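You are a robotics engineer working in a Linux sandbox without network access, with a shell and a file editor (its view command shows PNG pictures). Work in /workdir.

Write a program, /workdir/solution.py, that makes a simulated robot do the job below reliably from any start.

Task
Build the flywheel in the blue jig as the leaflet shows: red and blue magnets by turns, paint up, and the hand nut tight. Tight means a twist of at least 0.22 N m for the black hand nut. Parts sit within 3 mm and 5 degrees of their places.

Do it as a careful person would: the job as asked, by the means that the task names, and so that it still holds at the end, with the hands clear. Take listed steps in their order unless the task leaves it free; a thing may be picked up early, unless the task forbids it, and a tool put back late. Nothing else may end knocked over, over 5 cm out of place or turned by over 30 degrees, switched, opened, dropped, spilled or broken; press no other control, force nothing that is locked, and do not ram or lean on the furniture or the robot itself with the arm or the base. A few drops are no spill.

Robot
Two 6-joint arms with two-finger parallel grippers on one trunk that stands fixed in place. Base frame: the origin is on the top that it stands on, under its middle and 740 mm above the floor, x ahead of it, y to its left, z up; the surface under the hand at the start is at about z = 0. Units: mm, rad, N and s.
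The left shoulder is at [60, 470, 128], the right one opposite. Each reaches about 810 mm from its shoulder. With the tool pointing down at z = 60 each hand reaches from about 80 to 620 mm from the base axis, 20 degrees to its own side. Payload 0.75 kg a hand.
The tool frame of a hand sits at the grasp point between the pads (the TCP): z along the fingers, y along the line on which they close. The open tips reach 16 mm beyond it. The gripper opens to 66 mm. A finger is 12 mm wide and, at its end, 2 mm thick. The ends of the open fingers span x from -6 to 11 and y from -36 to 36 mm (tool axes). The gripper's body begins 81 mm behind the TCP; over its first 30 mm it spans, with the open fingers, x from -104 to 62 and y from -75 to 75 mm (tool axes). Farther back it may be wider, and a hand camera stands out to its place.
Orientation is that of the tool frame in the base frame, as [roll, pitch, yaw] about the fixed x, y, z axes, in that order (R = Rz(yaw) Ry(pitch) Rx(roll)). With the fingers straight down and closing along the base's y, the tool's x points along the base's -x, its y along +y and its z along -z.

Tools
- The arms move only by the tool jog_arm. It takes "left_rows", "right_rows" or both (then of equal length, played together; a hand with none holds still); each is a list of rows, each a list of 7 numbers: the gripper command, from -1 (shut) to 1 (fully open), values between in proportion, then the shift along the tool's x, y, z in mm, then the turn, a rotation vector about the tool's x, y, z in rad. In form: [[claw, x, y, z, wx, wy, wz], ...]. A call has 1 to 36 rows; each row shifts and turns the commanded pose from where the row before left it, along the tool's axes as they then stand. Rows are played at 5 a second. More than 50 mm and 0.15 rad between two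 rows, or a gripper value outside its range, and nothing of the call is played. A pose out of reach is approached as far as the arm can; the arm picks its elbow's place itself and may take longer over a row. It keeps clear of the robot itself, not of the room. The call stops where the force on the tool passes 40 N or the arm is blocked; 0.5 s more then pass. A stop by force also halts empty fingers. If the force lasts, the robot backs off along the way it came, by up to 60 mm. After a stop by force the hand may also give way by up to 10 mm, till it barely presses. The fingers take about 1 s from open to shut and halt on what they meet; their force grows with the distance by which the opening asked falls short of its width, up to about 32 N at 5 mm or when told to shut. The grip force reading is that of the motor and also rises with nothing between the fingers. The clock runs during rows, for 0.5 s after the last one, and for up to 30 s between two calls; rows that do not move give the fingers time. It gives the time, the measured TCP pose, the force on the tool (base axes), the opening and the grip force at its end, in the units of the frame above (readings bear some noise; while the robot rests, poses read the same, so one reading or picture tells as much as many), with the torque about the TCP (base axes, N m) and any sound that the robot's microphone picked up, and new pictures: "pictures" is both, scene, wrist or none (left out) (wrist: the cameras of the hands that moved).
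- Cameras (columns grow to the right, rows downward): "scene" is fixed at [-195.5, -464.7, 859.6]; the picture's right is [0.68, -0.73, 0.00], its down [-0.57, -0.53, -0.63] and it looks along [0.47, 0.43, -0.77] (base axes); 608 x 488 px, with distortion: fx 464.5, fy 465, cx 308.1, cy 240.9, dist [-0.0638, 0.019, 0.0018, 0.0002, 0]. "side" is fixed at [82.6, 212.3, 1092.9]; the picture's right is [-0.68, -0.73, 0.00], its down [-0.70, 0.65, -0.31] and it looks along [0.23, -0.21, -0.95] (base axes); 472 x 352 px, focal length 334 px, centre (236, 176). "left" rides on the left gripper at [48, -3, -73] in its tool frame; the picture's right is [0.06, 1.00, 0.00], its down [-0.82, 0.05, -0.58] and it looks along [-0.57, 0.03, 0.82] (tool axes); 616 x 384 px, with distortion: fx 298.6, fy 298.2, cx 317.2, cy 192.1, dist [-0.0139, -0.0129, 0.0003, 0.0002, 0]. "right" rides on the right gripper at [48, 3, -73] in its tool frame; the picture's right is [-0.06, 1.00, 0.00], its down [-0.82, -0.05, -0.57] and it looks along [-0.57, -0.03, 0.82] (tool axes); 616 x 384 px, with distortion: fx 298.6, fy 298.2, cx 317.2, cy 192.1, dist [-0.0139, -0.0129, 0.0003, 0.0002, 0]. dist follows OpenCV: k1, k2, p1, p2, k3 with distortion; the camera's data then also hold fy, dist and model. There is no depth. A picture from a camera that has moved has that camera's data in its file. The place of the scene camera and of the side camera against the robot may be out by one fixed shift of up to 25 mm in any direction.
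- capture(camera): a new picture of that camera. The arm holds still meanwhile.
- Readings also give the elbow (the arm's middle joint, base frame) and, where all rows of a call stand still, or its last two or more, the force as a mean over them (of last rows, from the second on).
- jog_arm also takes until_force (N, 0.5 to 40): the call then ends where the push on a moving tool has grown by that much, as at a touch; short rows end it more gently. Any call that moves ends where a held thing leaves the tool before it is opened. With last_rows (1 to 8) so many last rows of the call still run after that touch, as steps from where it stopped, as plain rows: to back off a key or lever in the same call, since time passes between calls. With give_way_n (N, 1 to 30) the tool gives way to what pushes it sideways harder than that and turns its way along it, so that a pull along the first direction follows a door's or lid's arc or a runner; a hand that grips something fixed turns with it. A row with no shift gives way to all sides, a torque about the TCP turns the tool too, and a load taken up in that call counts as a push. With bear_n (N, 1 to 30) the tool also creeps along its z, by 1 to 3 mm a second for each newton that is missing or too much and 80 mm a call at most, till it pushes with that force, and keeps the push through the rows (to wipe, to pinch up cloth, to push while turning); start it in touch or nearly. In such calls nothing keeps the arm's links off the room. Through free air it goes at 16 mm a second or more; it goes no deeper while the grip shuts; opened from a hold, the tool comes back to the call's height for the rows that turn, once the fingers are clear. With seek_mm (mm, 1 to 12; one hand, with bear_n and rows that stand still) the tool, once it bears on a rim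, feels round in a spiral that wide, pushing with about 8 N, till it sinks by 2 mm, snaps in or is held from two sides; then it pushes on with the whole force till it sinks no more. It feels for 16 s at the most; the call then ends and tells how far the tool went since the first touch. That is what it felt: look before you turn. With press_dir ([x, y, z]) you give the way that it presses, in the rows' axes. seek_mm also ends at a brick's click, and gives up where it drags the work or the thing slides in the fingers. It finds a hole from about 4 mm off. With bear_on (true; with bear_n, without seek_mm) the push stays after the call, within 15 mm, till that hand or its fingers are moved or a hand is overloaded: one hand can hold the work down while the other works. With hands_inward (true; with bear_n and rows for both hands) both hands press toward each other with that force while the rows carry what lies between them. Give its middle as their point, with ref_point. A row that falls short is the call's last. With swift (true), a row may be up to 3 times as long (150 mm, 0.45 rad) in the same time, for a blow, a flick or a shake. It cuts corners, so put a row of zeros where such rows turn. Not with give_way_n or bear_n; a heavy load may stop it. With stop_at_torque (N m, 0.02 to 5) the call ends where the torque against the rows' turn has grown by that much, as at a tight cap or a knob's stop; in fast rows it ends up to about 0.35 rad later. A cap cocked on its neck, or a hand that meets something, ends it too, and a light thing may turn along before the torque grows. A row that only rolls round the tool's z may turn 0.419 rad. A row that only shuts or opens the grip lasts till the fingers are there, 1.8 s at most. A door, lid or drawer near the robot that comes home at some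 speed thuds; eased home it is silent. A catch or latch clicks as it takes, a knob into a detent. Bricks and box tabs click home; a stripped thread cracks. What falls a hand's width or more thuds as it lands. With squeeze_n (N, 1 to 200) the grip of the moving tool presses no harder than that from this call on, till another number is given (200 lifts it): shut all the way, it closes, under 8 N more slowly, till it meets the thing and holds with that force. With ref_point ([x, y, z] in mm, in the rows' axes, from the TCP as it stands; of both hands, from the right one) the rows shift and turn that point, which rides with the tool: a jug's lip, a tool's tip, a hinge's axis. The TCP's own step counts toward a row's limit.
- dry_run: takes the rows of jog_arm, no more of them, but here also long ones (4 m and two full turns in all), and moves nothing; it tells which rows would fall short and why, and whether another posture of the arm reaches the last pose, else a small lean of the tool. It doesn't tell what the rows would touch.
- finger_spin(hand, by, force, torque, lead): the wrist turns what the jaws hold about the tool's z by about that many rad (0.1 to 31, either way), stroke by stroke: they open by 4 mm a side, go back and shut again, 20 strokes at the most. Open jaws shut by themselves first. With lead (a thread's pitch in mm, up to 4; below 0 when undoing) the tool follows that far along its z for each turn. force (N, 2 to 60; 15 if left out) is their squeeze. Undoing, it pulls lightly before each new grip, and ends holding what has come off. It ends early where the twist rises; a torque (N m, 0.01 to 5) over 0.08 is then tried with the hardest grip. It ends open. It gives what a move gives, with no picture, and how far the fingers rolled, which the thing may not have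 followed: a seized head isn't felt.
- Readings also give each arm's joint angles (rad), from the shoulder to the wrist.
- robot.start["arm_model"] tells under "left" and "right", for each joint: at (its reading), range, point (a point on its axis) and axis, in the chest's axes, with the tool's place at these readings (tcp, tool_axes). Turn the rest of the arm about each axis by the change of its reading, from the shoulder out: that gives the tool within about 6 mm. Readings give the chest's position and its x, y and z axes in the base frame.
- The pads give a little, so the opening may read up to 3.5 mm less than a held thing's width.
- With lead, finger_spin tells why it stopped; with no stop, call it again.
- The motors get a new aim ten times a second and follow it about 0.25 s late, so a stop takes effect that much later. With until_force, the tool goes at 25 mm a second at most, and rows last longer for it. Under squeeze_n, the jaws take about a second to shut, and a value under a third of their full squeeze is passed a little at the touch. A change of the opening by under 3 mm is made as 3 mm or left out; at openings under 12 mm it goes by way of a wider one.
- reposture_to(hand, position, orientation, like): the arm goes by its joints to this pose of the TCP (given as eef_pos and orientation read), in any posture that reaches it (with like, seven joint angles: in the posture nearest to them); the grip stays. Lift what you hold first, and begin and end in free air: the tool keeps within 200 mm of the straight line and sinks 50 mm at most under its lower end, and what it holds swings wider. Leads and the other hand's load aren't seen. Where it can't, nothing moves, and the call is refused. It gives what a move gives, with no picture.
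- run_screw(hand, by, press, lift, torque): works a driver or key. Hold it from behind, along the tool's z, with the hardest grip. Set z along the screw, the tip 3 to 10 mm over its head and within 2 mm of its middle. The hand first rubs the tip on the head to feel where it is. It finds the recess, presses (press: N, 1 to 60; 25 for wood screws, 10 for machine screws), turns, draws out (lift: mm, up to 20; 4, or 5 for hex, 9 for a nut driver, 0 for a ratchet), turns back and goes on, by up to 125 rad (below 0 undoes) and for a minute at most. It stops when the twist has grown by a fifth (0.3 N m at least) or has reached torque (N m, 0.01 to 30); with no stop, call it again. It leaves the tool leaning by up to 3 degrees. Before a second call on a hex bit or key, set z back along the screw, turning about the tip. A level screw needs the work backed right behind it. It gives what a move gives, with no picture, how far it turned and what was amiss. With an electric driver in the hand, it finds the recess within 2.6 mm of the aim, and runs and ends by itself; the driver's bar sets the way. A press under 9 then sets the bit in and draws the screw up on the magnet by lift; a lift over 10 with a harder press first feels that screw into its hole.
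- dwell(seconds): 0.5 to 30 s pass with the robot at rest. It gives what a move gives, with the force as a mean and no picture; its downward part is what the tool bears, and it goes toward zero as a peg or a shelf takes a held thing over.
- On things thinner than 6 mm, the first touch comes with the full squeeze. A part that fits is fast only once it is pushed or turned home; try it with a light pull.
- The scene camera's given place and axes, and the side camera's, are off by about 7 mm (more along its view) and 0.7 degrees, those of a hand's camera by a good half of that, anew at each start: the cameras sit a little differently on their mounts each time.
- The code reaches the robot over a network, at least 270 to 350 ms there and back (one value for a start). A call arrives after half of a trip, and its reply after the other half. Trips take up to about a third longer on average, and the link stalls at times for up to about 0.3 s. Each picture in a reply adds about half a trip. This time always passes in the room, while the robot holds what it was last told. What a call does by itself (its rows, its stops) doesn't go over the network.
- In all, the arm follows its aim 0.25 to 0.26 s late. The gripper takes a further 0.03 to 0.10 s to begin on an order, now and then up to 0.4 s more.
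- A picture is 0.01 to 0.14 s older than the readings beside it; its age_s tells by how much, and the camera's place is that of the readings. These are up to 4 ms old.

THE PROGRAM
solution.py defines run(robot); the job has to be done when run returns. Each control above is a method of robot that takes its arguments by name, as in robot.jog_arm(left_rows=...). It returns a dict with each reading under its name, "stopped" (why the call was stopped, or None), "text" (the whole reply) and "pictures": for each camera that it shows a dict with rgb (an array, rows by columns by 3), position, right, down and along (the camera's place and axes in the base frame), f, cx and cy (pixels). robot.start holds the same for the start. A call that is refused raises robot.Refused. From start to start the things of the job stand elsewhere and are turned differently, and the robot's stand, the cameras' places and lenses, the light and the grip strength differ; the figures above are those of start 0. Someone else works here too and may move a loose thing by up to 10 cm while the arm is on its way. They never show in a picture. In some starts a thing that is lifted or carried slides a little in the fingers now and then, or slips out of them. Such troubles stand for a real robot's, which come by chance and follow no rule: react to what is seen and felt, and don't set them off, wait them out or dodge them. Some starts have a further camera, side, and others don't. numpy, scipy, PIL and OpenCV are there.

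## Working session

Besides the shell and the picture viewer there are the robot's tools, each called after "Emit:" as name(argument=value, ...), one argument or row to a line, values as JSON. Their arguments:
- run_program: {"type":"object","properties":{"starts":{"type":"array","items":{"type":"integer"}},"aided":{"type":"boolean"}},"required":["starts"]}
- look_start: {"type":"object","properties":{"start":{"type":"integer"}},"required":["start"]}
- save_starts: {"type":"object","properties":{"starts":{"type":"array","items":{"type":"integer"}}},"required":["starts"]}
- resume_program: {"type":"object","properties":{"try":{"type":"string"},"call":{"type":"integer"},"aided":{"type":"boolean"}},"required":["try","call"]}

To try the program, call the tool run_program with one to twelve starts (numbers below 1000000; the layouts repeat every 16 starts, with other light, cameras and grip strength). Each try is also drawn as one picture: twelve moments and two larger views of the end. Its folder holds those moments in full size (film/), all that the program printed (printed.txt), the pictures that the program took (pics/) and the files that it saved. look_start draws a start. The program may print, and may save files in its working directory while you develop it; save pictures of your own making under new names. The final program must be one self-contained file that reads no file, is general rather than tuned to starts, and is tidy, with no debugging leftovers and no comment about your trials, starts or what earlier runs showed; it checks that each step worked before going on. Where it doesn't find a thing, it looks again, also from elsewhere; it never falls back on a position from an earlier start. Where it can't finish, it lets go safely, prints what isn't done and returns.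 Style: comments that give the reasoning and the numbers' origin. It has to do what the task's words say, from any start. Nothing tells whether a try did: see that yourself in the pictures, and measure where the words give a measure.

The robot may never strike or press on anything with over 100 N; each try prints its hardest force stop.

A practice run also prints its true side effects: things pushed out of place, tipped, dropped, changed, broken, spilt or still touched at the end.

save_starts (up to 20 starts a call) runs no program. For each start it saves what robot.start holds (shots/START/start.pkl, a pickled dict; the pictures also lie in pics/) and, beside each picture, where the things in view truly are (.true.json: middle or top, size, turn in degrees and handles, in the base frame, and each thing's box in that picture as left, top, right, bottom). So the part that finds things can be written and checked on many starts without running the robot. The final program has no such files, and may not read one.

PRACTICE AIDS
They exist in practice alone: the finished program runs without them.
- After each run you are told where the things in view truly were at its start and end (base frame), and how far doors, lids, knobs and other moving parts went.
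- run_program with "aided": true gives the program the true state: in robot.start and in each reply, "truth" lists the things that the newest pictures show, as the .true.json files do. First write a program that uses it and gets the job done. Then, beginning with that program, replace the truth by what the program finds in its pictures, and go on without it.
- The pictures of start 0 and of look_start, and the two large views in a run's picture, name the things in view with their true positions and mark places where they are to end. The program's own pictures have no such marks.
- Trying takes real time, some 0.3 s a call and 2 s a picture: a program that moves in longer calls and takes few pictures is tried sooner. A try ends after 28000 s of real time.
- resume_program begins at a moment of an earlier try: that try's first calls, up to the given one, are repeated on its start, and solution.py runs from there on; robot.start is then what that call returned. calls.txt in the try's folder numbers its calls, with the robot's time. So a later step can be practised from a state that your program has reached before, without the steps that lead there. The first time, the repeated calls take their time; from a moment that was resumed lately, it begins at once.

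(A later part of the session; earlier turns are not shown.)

```bash
cd /workdir && cat src/h_planner.py
```

```text
# ---------------------------------------------------------------- planning

SLACK = .07  # the hand may lean 4 degrees more than meant, so what is far from the tips needs more room
LONGEST_REACH = 594.  # of the wrist from the shoulder, with the elbow still a little bent
RELEASE = 4.  # how far the fingers open to let go; less than 3 mm isn't carried out
VIEW_RAY = np.array([-np.sin(22 * DEG), 0, np.cos(22 * DEG)])  # the middle of what the fingers leave free


def swept_points(opening, held=None):
    """Points of the hand and of what it holds, each with the room that it needs."""
    points = hand_points(opening)
    points = np.c_[points, SLACK * (TIP - points[:, 2])]
    return points if held is None else np.vstack([points, np.c_[held.corners(), np.zeros(len(held.corners()))][::2]])


def clearance(tools, points, obstacles, table=0., enough=20):
    """For each pose of the tool, how near these points of it come to the table or an obstacle."""
    world, slack = apply(tools, points[:, :3]), points[:, 3] + np.zeros((len(tools), 1))
    room, low, high = world[..., 2] - table, world.min((0, 1)), world.max((0, 1))
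    for shape, pose in obstacles:
        middle, bound = apply(pose, shape.middle), shape.bound + enough
        if norm(np.clip(middle, low, high) - middle) < bound:
            near = world[..., 2] < apply(pose, shape.corners)[:, 2].max() + enough + slack if bound < 1e3 else room < 1e4
            near[near] = norm(world[near] - middle) < bound + slack[near]
            room[near] = np.minimum(room[near], shape.distance(apply(inverse(pose), world[near])))
    return (room - slack).min(-1)


def lean_cost(tools):
    return ((np.pi - tilt(tools)) / (25 * DEG)) ** 2


def room_cost(room, least=.4, wanted=4.5):
    return np.where(room < least, np.inf, 3 * np.clip(1 - room / wanted, 0, 1) ** 2)


def cheapest(costs, extra, batch=60, budget=900):
    """The index with the least sum of `costs` and `extra(indices)`, and that sum. `extra` is slow
    and never negative, so it is asked only about those that can still win by a margin."""
    order, best = np.argsort(costs), (None, np.inf)
    for first in range(0, len(order), batch):
        some = order[first:first + batch]
        some = some[costs[some] < best[1] - .1]
        if not len(some) or first > budget and best[0] is not None:
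            break
        totals = costs[some] + extra(some)
        if totals.min() < best[1]:
            best = some[totals.argmin()], totals.min()
    return best


def hold_poses(hold, part, pitches):
    """The tool's poses for a hold, at each pitch about each of its closing lines that lies about level."""
    turned = part.pose @ rot(2, np.array(hold.azimuths) * DEG)
    turned = turned[abs(turned[:, 2, 0]) < max(.15, abs(turned[:, 2, 0]).min() + .01)]
    points = apply(turned, hold.point) if hold.round_axis else apply(part.pose, hold.point) + np.zeros((len(turned), 1))
    y = turned[:, :3, 0]
    z = unit(y * y[:, 2:] - UP)
    level = shift(*points.T)
    level[:, :3, :3] = np.stack([np.cross(y, z), y, z], -1)
    if hold.spins:
        return level @ shift(z=hold.dip - TIP)
    # The lowest corner of the pad lies `dip` under the point, though above the part's floor, and the
    # point is midway across the pad at its height.
    dip = np.clip(points[:, 2] - part.corners()[:, 2].min() - .8, 1, hold.dip)[:, None]
    c, s = np.cos(pitches), np.sin(pitches)
    corner = np.where(s > 0, PAD_FAR, PAD_NEAR)
    near = dip / (c + NEAR_SLOPE * s)
    far = dip / (c - FAR_SLOPE * s)
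    across = np.minimum(dip / (abs(s) + 1e-9), PAD_NEAR - PAD_FAR)  # along the tip's edge, then up the other side
    near = np.where(s > 0, near * (1 - across * abs(s) / dip), near)
    far = np.where(s > 0, far, far * (1 - across * abs(s) / dip))
    x = corner + np.where(s > 0, across, -across) / 2 + (NEAR_SLOPE * near - FAR_SLOPE * far) / 2
    return (level[:, None] @ rot(1, pitches) @ shift(-x, 0, (near + far) / 2 - TIP)).reshape(-1, 4, 4)


@dataclass
class Plan:
    """How a part is taken and where it is put."""
    hand: str
    hold: Hold
    grip: np.ndarray  # the tool's pose in the part's frame
    opening: float
    goal: int  # which of the poses asked for
    cost: float


class Planner:
    def __init__(self, calibration, bench):
        self.calibration, self.bench = calibration, bench

    def posture_cost(self, hand, tools, rises=(0, 40)):
        """Near its limits an arm follows badly, and a strongly turned wrist is the least well calibrated."""
        q = self.calibration.joints(hand, shift(z=np.array(rises))[:, None] @ tools)
        margin = joint_margin(q).min(0)
        folded = np.clip(1 - to_polar(q[0])[:, 1] / 200, 0, 1)
        return np.where(margin < .06, np.inf, 3 * np.clip(1 - margin / .4, 0, 1) ** 2 + 8 * folded ** 2
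                        + .5 * (q[0, :, 5] / np.pi) ** 2 + .3 * q[0, :, 3] ** 2)

    def grips(self, hand, part, seating):
        """The ways in which the hand can take the part, as (cost, hold, opening, tool in the part's frame).
        Of those that the part's symmetry makes the same, only the best is kept."""
        upright = tilt(part.pose) < 20 * DEG
        pitches = (np.arange(-40, 41, 10) if upright else np.arange(-50, 51, 4)) * DEG
        obstacles, found = self.bench.obstacles(but=part) + [(part.kind.shape, part.pose)], {}
        for number, hold in enumerate(part.kind.holds):
            tools = hold_poses(hold, part, pitches)
            slope = abs(tools[:, 2, 1])
            costs = hold.cost + lean_cost(tools) + 6 * slope + self.posture_cost(hand, tools) + np.where(slope > .75, np.inf, 0)
            tools, costs = tools[costs < np.inf], costs[costs < np.inf]
            if not len(tools) or seating and not hold.seats:
                continue
            grips = inverse(part.pose) @ tools
            azimuths = np.arctan2(grips[:, 1, 1], grips[:, 0, 1]) + .01
            keys = np.c_[azimuths % (2 * np.pi / part.kind.symmetry) // .26, np.arctan2(grips[:, 2, 0], -grips[:, 2, 2]) // .06 + .5]
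            for gap in (5, 2.5):
                # The tips may come right down to the table; the soft arm takes no harm from a touch.
                rooms = clearance(tools, swept_points(hold.width + 2 * gap), obstacles, table=-3)
                for key, cost, grip in zip(keys, costs + room_cost(rooms), grips):
                    if cost < found.get((number, *key), (np.inf,))[0]:
                        found[(number, *key)] = cost, hold, hold.width + 2 * gap, grip
                tight = rooms < 2
                tools, costs, keys, grips = tools[tight], costs[tight], keys[tight], grips[tight]
                if not tight.any():
                    break
        return list(found.values())

    def plan(self, hand, part, goals, goal_costs, seating):
        """The best way for the hand to bring the part into one of these poses, or None."""
        grips = self.grips(hand, part, seating)
        if not grips:
            return None
        tools = (goals @ np.array([g[3] for g in grips])[:, None]).reshape(-1, 4, 4)
        costs = (np.array([g[0] for g in grips])[:, None] + goal_costs).ravel() + lean_cost(tools)
        worth = np.argsort(costs)[:6000]
        worth = worth[tilt(tools[worth]) > np.pi - 52 * DEG]
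        costs = costs[worth] + self.posture_cost(hand, tools[worth])
        obstacles = self.bench.obstacles(but=part)

        def tightness(some):
            widths = np.array([grips[i // len(goals)][1].width for i in worth[some]])
            rooms = np.zeros(len(some))
            for width in set(widths):
                same = widths == width
                rooms[same] = clearance(tools[worth[some[same]]], swept_points(width + RELEASE), obstacles, table=-3)
            return room_cost(rooms)

        best, cost = cheapest(costs, tightness)
        if best is not None:
            _, hold, opening, grip = grips[worth[best] // len(goals)]
            return Plan(hand, hold, grip, opening, worth[best] % len(goals), cost)

    def free_spots(self, hands, radius, but=None):
        """Places on the table, nearest the jig first, with room for a part and in easy reach of these hands."""
        jig = self.bench.jig()
        spots = apply(jig, grid(range(-240, 200, 20), range(-400, 460, 20), [1]))
        rooms = clearance(shift(*spots.T), np.zeros((1, 4)), self.bench.obstacles(but), table=-1e3, enough=radius + 60)
        reach = np.array([norm(spots - SHOULDER[hand] * (1, 1, 0)) for hand in hands])
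        costs = (norm(spots - jig[:3, 3]) / 400 + np.clip(1 - (rooms - radius) / 60, 0, 1) * 3
                 + (np.clip(reach - 470, 0, None) / 60).sum(0) + (np.clip(280 - reach, 0, None) / 60).sum(0))
        costs[rooms < radius + 12] = np.inf
        chosen = []
        for i in np.argsort(costs)[:200]:
            if costs[i] < np.inf and all(norm(spots[i] - spot) > 60 for spot in chosen):
                chosen.append(spots[i] - UP)
        return np.reshape(chosen[:4], (-1, 3))

    def camera_poses(self, hand, point, distances, yaws, pitches):
        """Tool poses that show the point in the free part of the picture, and their distances."""
        distance, yaw, pitch = grid(distances, yaws, pitches).T
        target = self.calibration.mount(hand)[:3, 3] + distance[:, None] * VIEW_RAY
        return shift(*point) @ downward(yaw, pitch) @ shift(*-target.T), distance

    def view_pose(self, hand, point, distance, like, but=None):
        """A pose from which to see the point from about that far, turned as nearly as may be like `like`."""
        tools, distances = self.camera_poses(hand, point, distance * np.array([1, 1.25, 1.6, 2.1, 2.7]),
                                             np.arange(0, 360, 15) * DEG, np.arange(-20, 61, 10) * DEG)
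        costs = (self.posture_cost(hand, tools, [0]) + 5 * np.log(distances / distance)
                 + 2 * norm(difference(like, tools)[:, 3:]) + lean_cost(tools) / 4)
        obstacles = self.bench.obstacles(but)

        def blocked(some):
            eyes = apply(tools[some], self.calibration.mount(hand)[:3, 3])
            hidden = [self.bench.hidden(point[None], eye, but)[0] for eye in eyes]
            return room_cost(clearance(tools[some], swept_points(FULL_OPENING), obstacles, table=15), 8, 20) + 3 * np.array(hidden)

        best = cheapest(costs, blocked, batch=8)[0]
        return None if best is None else tools[best]

    def lookouts(self, hand, height):
        """Poses all over the hand's reach from which to search the table."""
        bearing, r, yaw, pitch = grid(np.arange(-100, 101, 14) * DEG, range(140, 600, 65),
                                      np.array([-80, -40, 0, 40, 80]) * DEG, np.array([-22, 5]) * DEG).T
        tools = shift(*SHOULDER[hand][:2], height) @ rot(2, bearing) @ shift(r) @ downward(yaw, pitch)
        tools = tools[self.posture_cost(hand, tools, [0]) < 2]
        return tools[clearance(tools, swept_points(FULL_OPENING), self.bench.obstacles()) > 15]

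    def raised(self, hand, tool, points, level):
        """Joints along a straight rise that takes all the points above `level`; at full stretch the wrist draws in."""
        rise = max(0, level - apply(tool, points[:, :3])[:, 2].min())
        tools = shift(z=np.linspace(0, rise, 5)) @ tool
        wrists = tools[:, :3, 3] - HAND_LENGTH * tool[:3, 2] - SHOULDER[hand]
        excess = norm(wrists[:, :2]) - np.sqrt(np.maximum(max(LONGEST_REACH, norm(wrists[0])) ** 2 - wrists[:, 2] ** 2, 0))
        tools[:, :2, 3] -= unit(wrists[:, :2]) * np.maximum(excess, 0)[:, None]
        return self.calibration.joints(hand, tools)

    def route(self, hand, start, goal, points):
        """Joints along a way from one pose to the other: up, across as low as is clear, and down.
        The lowest level passes over any part that hasn't been seen; low is best for one that slips."""
        obstacles, best = self.bench.obstacles(), (-np.inf, None)
        for level in (48, 80, 104, 140, 200, 290):
            up, down = (self.raised(hand, tool, points, level) for tool in (start, goal))
            ends, along = to_polar(np.array([up[-1], down[-1]])), np.linspace(0, 1, 25)[:, None]
            for pull in (0, 90, 200):
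                polar = ends[0] + along * (ends[1] - ends[0])
                polar[:, 1] -= np.minimum(pull, np.maximum(polar[:, 1] - 180, 0)) * np.minimum(np.sin(np.pi * along[:, 0]) * 1.5, 1)
                across = from_polar(polar)
                room = clearance(self.calibration.tool(hand, across[1:-1]), points, obstacles, table=24).min()
                if joint_margin(across).min() > min(0, joint_margin(across[[0, -1]]).min()) - .01 and room > best[0] + 1:
                    best = room, np.vstack([up, across, down[::-1]])
                if best[0] > 11:
                    return best[1]
        if best[0] < -2:
            raise Trouble("there is no clear way")
        return best[1]
```

```bash
cd /workdir && cat src/i_job.py; cat dev/hooks.py dev/replay.py build.py dev/mv.py dev/ed.py dev/core.py
```

```text
# --------------------------------------------------------------------- job

# Paces in mm a row: an empty hand, a laden one, near things, and into a fit.
BRISK, LADEN, NEAR, GENTLE = 46, 32, 14, 6


class Worker:
    """Moves and looks with one arm at a time, while the other waits out of the way."""

    def __init__(self, robot):
        self.robot, self.rig = robot, Rig(robot)
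        self.bench = Bench(self.rig.calibration)
        self.planner = Planner(self.rig.calibration, self.bench)
        self.hand, self.held, self.parked = "left", None, set()

    @property
    def arm(self):
        return self.rig.arms[self.hand]

    def tool(self):
        return self.rig.tool(self.hand)

    def move(self, poses, pace, **options):
        self.rig.straight(self.hand, poses, pace, **options)

    def travel(self, goal, opening=None, look=False):
        points = swept_points(max(self.arm.opening, opening or 0), self.held)
        path = self.planner.route(self.hand, self.tool(), goal, points)
        self.parked.discard(self.hand)
        self.rig.follow(self.hand, path, LADEN if self.held else BRISK, opening, look)

    def park(self):
        """Before its own shoulder a hand is beyond the other's reach."""
        if self.hand not in self.parked:
            self.travel(shift(*SHOULDER[self.hand][:2]) @ shift(240, 0, 200) @ downward(0, 0), FULL_OPENING)
            self.parked.add(self.hand)

    def use(self, hand):
        if hand != self.hand:
            self.park()
            self.hand = hand

    def look_at(self, point, distance, like=None, but=None):
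        tool = self.planner.view_pose(self.hand, point, distance, self.tool() if like is None else like, but)
        if tool is None:
            raise Trouble("there is no place to look from")
        self.travel(tool, FULL_OPENING, look=True)
        return self.rig.view

    def sweep(self, hand, points, weights, height, least):
        """Yields views of the table, each time the one that shows most of the weighted points for the way
        to it, till none shows `least`. What has been seen loses its weight."""
        self.use(hand)
        picture, tools = self.rig.look(hand).picture, self.planner.lookouts(hand, height)
        cameras = tools @ self.rig.calibration.mount(hand)
        local = apply(inverse(cameras), points)
        uv = picture.pixels(local)
        # A rivet can be made out from up to 130 mm farther than straight below the camera.
        shown = (picture.inside(uv, 20) & (sample(cv2.erode(picture.free, np.ones((25, 25))), uv) > 0)
                 & (norm(local) < height + 200) & (local[..., 2] > 0))
        joints = self.rig.calibration.joints(hand, tools)
        while True:
            gains = shown @ weights
            best = (gains / (1.5 + (abs(joints - self.arm.q) * (2, 2, 2, 1, 1, 1)).max(1))).argmax()
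            if gains[best] < least:
                return
            try:
                self.travel(tools[best], FULL_OPENING, look=True)
                weights[shown[best]] *= .5 * self.bench.hidden(points[shown[best]], cameras[best, :3, 3]) + .03
                yield self.rig.view
            except Trouble:
                pass
            shown[best] = False


class Surveyor(Worker):
    """Finds the jig, calibrates the arms on it and finds the parts."""

    def find_jig(self):
        pictures = self.robot.start["pictures"]
        for hand in SIDE:
            if not self.rig.place_camera(hand, pictures[hand]):
                self.use(hand)
                self.park()
                self.rig.place_camera(hand, self.rig.look(hand).data)
        fixed = [name for name in ("scene", "side") if name in pictures]
        support, pose = max((self.bench.spot_jig(Picture(pictures[name])) for name in fixed), key=lambda f: f[0])
        if support < .6:
            for hand in SIDE:
                self.use(hand)
                self.park()
            support, pose = max((self.bench.spot_jig(Picture(self.robot.capture(camera=name)["pictures"][name]))
                                 for name in fixed), key=lambda f: f[0])
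        if support < .5:
            raise Trouble("the jig wasn't found")
        self.bench.add_fixture("jig", JIG, pose)

    def calibrate(self, hand, turns_and_pitches):
        """Views of the jig with the wrist turned and pitched in several ways tell the joints' errors apart."""
        self.use(hand)
        views, good = [], 0
        for turn, pitch in np.array(turns_and_pitches) * DEG:
            middle = apply(self.bench.jig(), JIG.middle)
            bearing = np.arctan2(*(middle - SHOULDER[hand])[1::-1])
            views.append(self.look_at(middle, 210, downward(bearing + turn, pitch)))
            good += self.bench.measure(views[-1], "jig")
        if good < 2:
            raise Trouble(f"the {hand} arm couldn't be calibrated")
        return views

    def table_points(self):
        points = apply(self.bench.jig(), grid(*(np.arange(*ends, 30) for ends in AREA.T), [10]))
        return points[clearance(shift(*points.T), np.zeros((1, 4)), self.bench.furniture(), -50) > 0]

    def survey(self):
        bench = self.bench
        self.find_jig()
        self.use("right")
        views = self.calibrate("right", [(0, -5), (50, 25), (110, 0), (-40, 20), (-100, 0)])
        bench.find_leaflet(views)
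        points = self.table_points()
        weights = np.ones(len(points))
        for hand in ("right", "left"):
            if hand == "left":
                views += self.calibrate("left", [(0, 0), (-60, 10), (60, 10)])
            for view in self.sweep(hand, points, weights, 170, 9):
                bench.measure(view, "jig")
                views.append(view)
            if hand == "right":
                if bench.leaflet is None:
                    bench.find_leaflet(views)
                for name, shape in (("magnet rack", MAGNET_RACK), ("rivet rack", RIVET_RACK)):
                    bench.find_rack(views, name, shape)
                    for view in views if name in bench.fixtures else ():
                        bench.measure(view, name)
                        view.picture.forget()
        self.rig.calibration.fix("jig")
        log("survey", len(views), "views; jig", pose_text(bench.jig()), [(n, pose_text(inverse(bench.jig()) @ p)) for n, p in zip("mr", [p for _, p in bench.racks()])], "leaflet", None if bench.leaflet is None else pose_text(inverse(bench.jig()) @ bench.leaflet))  #DEV
        for kind in KINDS.values():
            bench.scan(views, kind, sum(len(step.seats) for step in STEPS if step.name == kind.name))
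        log_parts(self)  #DEV

    def search(self, kind, near):
        """Searches the table for one more part of the kind, outward from where one was last known."""
        points = self.table_points()
        for height, radius in ((110, 130), (150, 1e4)):
            weights = np.exp(-.5 * (norm(points - near) / min(radius, 600)) ** 4) + .2 * (radius > 600)
            for hand in sorted(SIDE, key=lambda h: norm(SHOULDER[h] - near)):
                for view in self.sweep(hand, points, weights, height, 1):
                    if self.bench.scan([view], kind, 1, thorough=True):
                        return
        raise Trouble(f"no {kind.name} was found")

    def examine(self, view, part, reach):
        """Fits a loose part anew in a close view; returns whether it is there."""
        kind, bench = part.kind, self.bench
        sighting, best = view.sighting(kind.shape, bench.screens(part.middle(), part)), (0, None)
        for attitude in (None, *kind.tumbled):
            likeness, pose = bench.best_match(view, kind, part.middle(), reach, attitude, part)
            fit = sighting.refine(pose, spread(2, 1.5 if kind.shape.radius > 30 else .7, 1, 6), tolerances=COARSE[3:])
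            log("   examine", kind.name, "%.2f %.2f %.2f" % (likeness, fit.support, fit.seen), pose_text(fit.pose))  #DEV
            best = max(best, (likeness * fit.support, fit), key=lambda f: f[0])
            if best[0] > .45:
                break
        mark, fit = best
        snap("look " + kind.name, sighting, fit and fit.pose)  #DEV
        if mark < .25 or fit.support < .6:
            return False
        part.pose, part.likeness = fit.pose, 1 + mark
        return True


class Builder(Surveyor):
    """Takes the parts and sets them in."""

    def feel(self, sigma):
        """Measures the held part in the fingers from the newest picture."""
        held = self.held
        sighting = self.rig.view.in_hand(held.kind.shape)
        fit = sighting.refine(held.pose, sigma, tolerances=COARSE[3:])
        log("   feel %.2f %.2f" % (fit.support, fit.seen), pose_text(difference(held.pose, fit.pose, held.kind.shape.middle)))  #DEV
        snap("feel " + held.kind.name, sighting, fit.pose)  #DEV
        held.pose = fit.pose

    def pick(self, part, plan):
        kind = part.kind
        grasp = part.pose @ plan.grip
        tips = apply(grasp, hand_points(plan.opening))[:, 2].min()
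        rise = shift(z=part.corners()[:, 2].max() + 10 - tips)
        self.travel(rise @ grasp, plan.opening, look=True)
        sighting = self.rig.view.sighting(kind.shape, self.bench.screens(part.middle(), part))
        likeness, pose = sighting.search([part.pose], 5)[0]
        fit = sighting.refine(pose, spread(2, 1 if kind.shape.radius > 30 else .5, .7, 1.5))
        log("   pregrasp %.2f %.2f %.2f" % (likeness, fit.support, fit.seen), pose_text(difference(part.pose, fit.pose, kind.shape.middle)))  #DEV
        snap("pre " + kind.name, sighting, fit.pose)  #DEV
        if fit.support < .5:
            raise Trouble("the part has gone")
        part.pose = fit.pose
        grasp = part.pose @ plan.grip
        self.move([shift(z=.8 * rise[2, 3]) @ grasp, grasp], NEAR, touching=True)
        if norm(difference(self.tool(), grasp, (0, 0, TIP))[:3]) > 1.2:
            self.move(grasp, NEAR, touching=True)
        before = self.tool()
        width = self.rig.grip(self.hand, 0)
        log("   grip %.1f of %.1f" % (width, plan.hold.width), "off", pose_text(difference(np.eye(4), inverse(grasp) @ before, (0, 0, TIP))), "moved", pose_text(difference(np.eye(4), inverse(before) @ self.tool(), (0, 0, TIP))))  #DEV
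        if not plan.hold.width - 4 < width < plan.hold.width + 3:
            raise Trouble("the fingers didn't close on the part")
        # The pads centre the part along their closing line.
        in_hand = inverse(before) @ part.pose
        in_hand = shift(y=(inverse(plan.grip) - in_hand)[1] @ np.r_[plan.grip[:3, 3], 1]) @ in_hand
        self.bench.loose.remove(part)
        self.held, self.width = Part(kind, in_hand, tries=part.tries), width
        self.arm.force_point = self.held.middle()
        self.arm.doubt[:, 0, 0] += (.003 * kind.weight) ** 2
        self.move(shift(z=28) @ self.tool(), NEAR, look=True, forces=[kind.weight * UP] * 3)
        self.feel(np.array([1, .3, 1, 4 * DEG, 3 * DEG, 3 * DEG]))

    def release(self):
        """Lets go and rises straight up, clear of the part."""
        self.held = None
        self.rig.grip(self.hand, self.width + RELEASE + 1)
        self.move(shift(z=25) @ self.tool(), NEAR, forces=np.zeros(3))

    def aim(self, pose):
        """The tool's pose that puts the held part there."""
        return pose @ inverse(self.held.pose)

    def put_down(self, pose):
        held = self.held
        self.travel(self.aim(shift(z=15) @ pose), look=True)
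        self.feel(np.array([1, .3, 1, 2 * DEG, 3 * DEG, 1 * DEG]))
        self.move(self.aim(pose), GENTLE, touching=True)
        self.move(self.aim(shift(z=-1) @ pose), GENTLE, touching=True, forces=-.5 * UP)
        self.bench.loose.append(Part(held.kind, self.tool() @ held.pose, 2, held.tries))
        self.release()

    def sight_jig(self):
        """Where the jig is by the newest picture, for the arm as it stands now."""
        view = self.rig.view
        screens = [(self.held.kind.shape, view.update().tool @ self.held.pose)] if self.held else []
        sighting, fit = self.bench.sight(view, "jig", screens)
        log("   jig %.2f %.2f" % (fit.support, fit.seen), pose_text(difference(self.bench.jig(), fit.pose, (0, 0, 45))))  #DEV
        snap("jig", sighting, fit.pose)  #DEV
        return fit.pose if fit.support > .4 else self.bench.jig()

    def set_in(self, seat):
        kind = self.held.kind
        self.travel(self.aim(self.bench.jig() @ shift(z=kind.hover) @ seat), look=True)
        for _ in range(6):
            self.feel(np.array([.5, .1, .5, 1 * DEG, 1 * DEG, .5 * DEG]))
            place = self.sight_jig() @ seat
            miss = difference(place, self.tool() @ self.held.pose)
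            log("   hover", pose_text(miss))  #DEV
            if miss[2] < kind.entry + 7 and norm(miss[:2]) < .6:
                break
            self.move([self.aim(shift(z=h) @ place) for h in (max(miss[2] - 3, kind.entry + 4), kind.entry + 4)], NEAR, look=True)
        goal = self.aim(shift(z=kind.drop) @ place)
        self.move(goal, GENTLE, touching=True)
        log("   down", pose_text(difference(place, self.tool() @ self.held.pose)))  #DEV
        if kind.name == "nut":
            return self.screw_on()
        self.move(goal, GENTLE, touching=True, forces=-1 * UP, look=True)
        log("   borne", pose_text(difference(place, self.tool() @ self.held.pose)))  #DEV
        self.release()

    def screw_on(self):
        self.move(self.tool(), GENTLE, touching=True, forces=-2 * UP)
        self.held = None
        for _ in range(5):
            reply = self.rig.spin(self.hand, by=31, force=20, torque=.35, lead=1.25)
            log(reply["text"], pose_text(inverse(self.bench.jig()) @ self.tool()))  #DEV
            if reply["stopped"]:
                break
        self.rig.grip(self.hand, 50)
        self.move(shift(z=25) @ self.tool(), NEAR, forces=np.zeros(3))

    def check(self, kind, seat):
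        """Looks at a seat; returns the part's fit in the jig's frame."""
        view = self.look_at(apply(self.bench.jig() @ seat, kind.shape.middle), 135 + kind.shape.radius)
        sighting, jig = self.bench.sight(view, "jig", [(kind.shape, self.bench.jig() @ seat)])
        sighting = view.sighting(kind.shape, [(shape, jig.pose @ pose) for shape, pose in self.bench.assembly()])
        likeness, pose = sighting.search([jig.pose @ shift(z=h) @ seat for h in np.arange(0, kind.entry + 2, 2)], 1.5)[0]
        fit = sighting.refine(pose, spread(.5, 2, 1.5, 3))
        pose = inverse(jig.pose) @ fit.pose
        log("   check jig %.2f part %.2f %.2f %.2f" % (jig.support, likeness, fit.support, fit.seen), pose_text(difference(seat, pose)))  #DEV
        snap("check " + kind.name, sighting, fit.pose)  #DEV
        return pose if fit.support > .5 else None

    def seats_for(self, step, free):
        """The step's free seats in each turn that fits, as the leaflet has them and as the guide really offers them."""
        nominal = (step.seats[free][:, None] @ turns(KINDS[step.name].symmetry)).reshape(-1, 4, 4)
        for guide in self.bench.seated:
            if guide.kind.name == step.guide:
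                offset = guide.pose @ inverse(guide.seat)
                return nominal, shift(*offset[:2, 3]) @ rot(2, heading(offset)) @ nominal
        return nominal, nominal

    def choose(self, part, seats, hands):
        """The plan for a part: straight into a seat, or else to a place on the table from where it can go there."""
        kind = part.kind
        goals = self.bench.jig() @ shift(z=kind.drop) @ seats
        order = np.arange(len(seats)) // kind.symmetry * (.6 if kind.name == "rivet" else 0)
        plans = [self.planner.plan(hand, part, goals, order, seating=True) for hand in hands]
        direct = min((plan for plan in plans if plan), key=lambda plan: plan.cost + (plan.hand == "left"), default=None)
        if direct and direct.cost < 7 + 3 * part.tries + 10 * (kind.name == "rivet"):
            return direct, None
        for hand in hands:
            spots = self.planner.free_spots({hand, "right"}, kind.shape.radius, part)
            leans = (0,) if tilt(part.pose) < 20 * DEG else (0, -6, 6)
            poses = (shift(*spots.T)[:, None, None] @ turns(18)[:, None] @ rot(0, np.array(leans) * DEG)).reshape(-1, 4, 4)
            costs = grid(np.arange(len(spots)) * .3, np.zeros(18), np.abs(leans) / 6).sum(1)
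            plan = self.planner.plan(hand, part, poses, costs, seating=False) if len(spots) else None
            if plan and (not direct or plan.cost < direct.cost - 3):
                return plan, poses[plan.goal]
        if not direct:
            raise Trouble(f"the {kind.name} can't be reached")
        return direct, None

    def fit_one(self, step, free):
        """One try at bringing a part nearer to its seat. Returns the seat's number once it is in."""
        kind, bench = KINDS[step.name], self.bench
        if not any(part.kind is kind for part in bench.loose):
            self.search(kind, self.last_known.get(kind, bench.jig()[:3, 3]))
        part = max((part for part in bench.loose if part.kind is kind), key=lambda p: p.likeness - p.tries / 3)
        nominal, seats = self.seats_for(step, free)
        plan, _ = self.choose(part, seats, sorted(SIDE, key=lambda hand: norm(SHOULDER[hand] - part.middle())))
        log("PART", kind.name, pose_text(part.pose), plan.hand, "cost %.1f" % plan.cost)  #DEV
        self.use(plan.hand)
        view = self.look_at(part.middle(), 135 + kind.shape.radius, part.pose @ plan.grip, part)
        self.last_known[kind] = part.middle()
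        if not self.examine(view, part, 14 + .2 * kind.shape.radius):
            bench.loose.remove(part)
            return None
        plan, spot = self.choose(part, seats, [self.hand])
        log("   plan cost %.1f" % plan.cost, "lean %.0f" % (180 - tilt(part.pose @ plan.grip) / DEG), "opening", plan.opening, "goal", plan.goal if spot is None else pose_text(spot))  #DEV
        part.tries += 1
        self.pick(part, plan)
        if spot is not None:
            return self.put_down(spot)
        self.set_in(seats[plan.goal])
        pose = self.check(kind, seats[plan.goal])
        bench.seated.append(Part(kind, seats[plan.goal] if pose is None else pose, seat=nominal[plan.goal]))
        return free[plan.goal // kind.symmetry]

    def recover(self):
        self.held = None
        self.rig.grip(self.hand, self.arm.opening + RELEASE + 1)
        self.move(shift(z=25) @ self.tool(), NEAR, forces=np.zeros(3))

    def build(self):
        self.last_known = {}
        for step in STEPS:
            free = list(range(len(step.seats)))
            free = dev_free(step, free)  #DEV
            for _ in range(3 * len(free) + 5):
                if not free:
                    break
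                try:
                    seat = self.fit_one(step, free)
                    if seat is not None:
                        free.remove(seat)
                except Trouble as trouble:
                    log("TROUBLE", trouble)  #DEV
                    self.recover()
            if free:
                raise Trouble(f"the {step.name} isn't in")


def run(robot):
    robot = dev_wrap(robot)  #DEV
    builder = Builder(robot)
    try:
        builder.survey()
        builder.build()
        print("The flywheel is built.")
    except Trouble as trouble:
        print("Not done:", trouble)
    builder.park()
    dev_end(builder)  #DEV
# development hooks, appended to the program by build.py
import os, sys, time, pickle, traceback
np.set_printoptions(precision=2, suppress=True, linewidth=200)
_D = dict(t=0., n=0, out=None, snaps=[], truth={}, replay=False, calls=0)
def pose_text(p):
    p = np.asarray(p)
    if p.shape == (4, 4): return "(%.1f %.1f %.1f t%.1f h%.1f)" % (*p[:3, 3], tilt(p) / DEG, heading(p) / DEG)
    return "[%.1f %.1f %.1f|%.1f %.1f %.1f]" % (*p[:3], *p[3:] / DEG)
def log(*a, level=1):
    if _D['out']: print(("%d %.0f" % (_D['calls'], _D['t'])) + (" ~" if level > 1 else ""), *a, file=_D['out'], flush=True)
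def snap(tag, sighting, pose):
    if not _D['out'] or _D.get('nosnap'): return
    pic = sighting.picture; k = 2
    im = cv2.resize(pic.rgb[..., ::-1], None, fx=k, fy=k, interpolation=cv2.INTER_CUBIC)
    if pose is not None:
        uv = sighting.drawn(pose, sighting.edges(pose))[0]; uv = (uv[sighting.usable(uv)] + .5) * k - .5
        for u in uv: cv2.circle(im, (int(round(u[0])), int(round(u[1]))), 1, (255, 0, 255), -1)
        if len(uv):
            x0, y0 = np.maximum(uv.min(0) - 50, 0).astype(int); x1, y1 = (uv.max(0) + 50).astype(int); im = im[y0:y1, x0:x1]
    os.makedirs(_D['dir'] + '/snaps', exist_ok=True)
    cv2.imwrite(_D['dir'] + '/snaps/%04d_%s.jpg' % (_D['calls'], tag.replace(' ', '_')), im[::-1, ::-1], [cv2.IMWRITE_JPEG_QUALITY, 88])
def log_parts(job):
    for p in job.bench.loose: log("  part", p.kind.name, "%.2f" % p.likeness, pose_text(p.pose))
class _Wrap:
    def __init__(s, robot):
        s.robot, s.start, s.Refused = robot, robot.start, robot.Refused
        s.f = None if _D['replay'] else open('replies.pkl', 'wb')
        if s.f: pickle.dump(('start', {}, robot.start), s.f)
    def __getattr__(s, name):
        def call(**kw):
            r = getattr(s.robot, name)(**kw); _D['calls'] += 1; _D['t'] = r.get('time_s', _D['t'])
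            if s.f: pickle.dump((name, kw, r), s.f); s.f.flush()
            for t in r.get('truth') or []:
                key = (t['name'], *t['centre'], t.get('tilt'))
                if key not in _D['truth'] and _D['calls'] > 45: log("      truth", t['name'], t['centre'], 'yaw', t.get('yaw'), 'tilt', t.get('tilt'), level=2)
                _D['truth'][key] = 1
            return r
        return call
def dev_wrap(robot):
    if not _D['replay']: _D['out'] = open('out.txt', 'w'); _D['dir'] = '.'
    _D['c0'] = time.process_time()
    return _Wrap(robot)
def dev_free(step, free):
    return free[:DEV_LIMITS.get(step.name, 99)]
def dev_end(job):
    log("END cpu %.0f" % (time.process_time() - _D['c0']))
    print("t", _D['t'], "cpu %.0f" % (time.process_time() - _D['c0']))
"""replay.py RUN [upto]: runs the current sources against a run's recorded replies; keeps the job in `job`"""
import sys,glob,pickle,os,time
sys.path.insert(0,'/workdir/dev')
def records(run):
    f=open(glob.glob(f'/workdir/runs/{run}/replies.pkl')[0],'rb')
    while True:
        try: yield pickle.load(f)
        except EOFError: return
class Done(BaseException): pass
class Robot:
    class Refused(Exception): pass
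    def __init__(s,run,upto): s.it=records(run);s.start=next(s.it)[2];s.n=0;s.upto=upto
    def __getattr__(s,name):
        def call(**kw):
            s.n+=1
            if s.n>s.upto: raise Done
            try: n,k,r=next(s.it)
            except StopIteration: raise Done
            if n!=name or sorted(k)!=sorted(kw): print('DIVERGED at',s.n,n,list(k),name,list(kw));raise Done
            return r
        return call
def replay(run,upto=10**9,own=False,out=sys.stdout,patch=None):
    g={'__name__':'sol'};import types;m=types.ModuleType('sol');sys.modules['sol']=m;g=m.__dict__
    if own: exec(compile(open(f'/workdir/runs/{run}/solution.py').read(),f'/workdir/runs/{run}/solution.py','exec'),g)
    else:
        for f in sorted(glob.glob('/workdir/src/[a-z]_*.py')): exec(compile(open(f).read(),f,'exec'),g)
        src=open(f'/workdir/runs/{run}/solution.py').read();i=src.find('DEV_LIMITS=');exec(src[i:src.index('\n',i)] if i>0 else 'DEV_LIMITS={}',g)
        exec(open('/workdir/dev/hooks.py').read(),g)
    g['_D'].update(replay=True,out=out,dir='/tmp/replay',nosnap=out is None)
    B=g['Builder'];init=B.__init__
    def keep(s,r): g['job']=s;init(s,r)
    B.__init__=keep
    if patch: patch(g)
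    try: g['run'](Robot(run,upto))
    except Done: pass
    return g
if __name__=='__main__': replay(sys.argv[1],int(sys.argv[2]) if len(sys.argv)>2 else 10**9,'own' in sys.argv)
"""python3 build.py [final] [name=count ...]"""
import glob,sys,re
src=''.join(open(f).read() for f in sorted(glob.glob('/workdir/src/[a-z]_*.py')))
if 'final' in sys.argv:
    src=''.join(l for l in src.splitlines(True) if not l.rstrip().endswith('#DEV'))
else:
    lim={a.split('=')[0].replace('_',' '):int(a.split('=')[1]) for a in sys.argv[1:] if '=' in a}
    src+='\n\nDEV_LIMITS=%r\n'%lim+open('/workdir/dev/hooks.py').read()
compile(src,'solution.py','exec')
open('/workdir/solution.py','w').write(src);print(len(src.splitlines()),'lines')
from replay import *
import numpy as np
np.set_printoptions(precision=1,suppress=True,linewidth=200)
def moves(run):
    """per jog: hand, tracked command joints per row, reading before/after"""
    import core as c
    it=records(run);st=next(it)[2];cmd={h:c.read_pose(st,h) for h in c.SIDE};last=st;out=[]
    for n,(name,kw,r) in enumerate(it,1):
        if name=='capture': continue
        for h in c.SIDE:
            if h+'_rows' in kw:
                P=[cmd[h]]
                for row in kw[h+'_rows']: P.append(P[-1]@c.nudged(np.eye(4),np.array(row[1:])))
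                cmd[h]=P[-1];out.append(dict(n=n,h=h,qc=c.solve_joints(h,np.array(P)),q0=c.solve_joints(h,c.read_pose(last,h)),q1=c.solve_joints(h,c.read_pose(r,h)),r=r,dt=r['time_s']-last['time_s'],kw=kw))
                if r['stopped']: cmd[h]=c.read_pose(r,h)
            if name=='finger_spin' and kw['hand']==h: cmd[h]=c.read_pose(r,h)
        r.pop('pictures',None);last=r
    return out
if __name__=='__main__':
  M=moves(sys.argv[1]);np.set_printoptions(precision=1,suppress=True,linewidth=200)
  for m in M[int(sys.argv[2]):int(sys.argv[3])]:
    print(m['n'],m['h'][0],len(m['qc'])-1,'dt %.1f'%m['dt'],'way',((m['qc'][-1]-m['qc'][max(-5,-len(m['qc']))])*1e3).round().astype(int),'lag',(m['q1']-m['qc'][-1])*1e3,'q',m['q1'].round(1),'F',m['r'][m['h']+'_contact_force'],'STOP' if m['r']['stopped'] else '')
def sub(f,a,b):
    f='/workdir/src/'+[n for n in __import__('os').listdir('/workdir/src') if n.startswith(f+'_')][0] if len(f)==1 else f
    s=open(f).read();assert s.count(a)==1,(f,a,s.count(a));open(f,'w').write(s.replace(a,b))
def between(f,a,b,new):
    f='/workdir/src/'+[n for n in __import__('os').listdir('/workdir/src') if n.startswith(f+'_')][0] if len(f)==1 else f
    s=open(f).read();assert s.count(a)==1,(f,a,s.count(a));i=s.index(a);j=s.index(b,i+len(a)) if b else len(s);open(f,'w').write(s[:i]+new+s[j:])
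import glob,sys,pickle,time
sys.path.insert(0,'/workdir/dev')
def log(*a,**k): pass
def snap(*a,**k): pass
for _f in sorted(glob.glob('/workdir/src/[a-z]_*.py')): exec(compile(open(_f).read(),_f,'exec'))
from mont import mont
np.set_printoptions(precision=2,suppress=True,linewidth=190)
RUNS={s:glob.glob(f'/workdir/runs/00[67]_start{s}/log.pkl')[0] for s in range(16)}
def load(run):
    d=pickle.load(open(RUNS[run] if isinstance(run,int) else glob.glob(f'/workdir/runs/{run}*/log.pkl')[0],'rb'))
    return d if isinstance(d,dict) else dict(log=d)
def overlay(items,scale=3,crop=True,pad=10,gamma=1):
    """items: (sighting, pose[, colour])"""
    pic=items[0][0].picture;im=cv2.resize((255*(pic.rgb[...,::-1]/255.)**gamma).astype(np.uint8),None,fx=scale,fy=scale,interpolation=cv2.INTER_CUBIC);U=[]
    for it in items:
        s,pose=it[:2];uv=s.drawn(pose,s.edges(pose))[0];U.append((uv+.5)*scale-.5)
        for u,ok in zip(U[-1],s.usable(uv)):
            if abs(u).max()<1e4 and ok: cv2.circle(im,(int(round(u[0])),int(round(u[1]))),1,it[2] if len(it)>2 else (0,0,255),-1)
    if crop and sum(map(len,U)):
        U=np.vstack(U);x0,y0=np.maximum(U.min(0)-pad*scale,0).astype(int);x1,y1=np.maximum(U.max(0)+pad*scale,0).astype(int)
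        if im[y0:y1,x0:x1].size: im=im[y0:y1,x0:x1]
    return np.ascontiguousarray(im[::-1,::-1])
def tiles(ims,out='/tmp/m.png',cols=6,size=300,labels=None):
    mont([cv2.resize(i,None,fx=size/max(i.shape[:2]),fy=size/max(i.shape[:2]),interpolation=cv2.INTER_AREA) for i in ims],out,cols,1,labels=labels)
def reading(r,hand):
    M=np.eye(4);M[:3,:3]=Rotation.from_euler('xyz',r[hand+'_orientation']).as_matrix();M[:3,3]=r[hand+'_eef_pos'];return M
def prepared(s):
    d=pickle.load(open(f'/tmp/prep{s}.pkl','rb'))
    for v in d['views']: v['p']=p=Picture(v['data']);p.pose=v['cam'];p.free=v['free']
    return d
```

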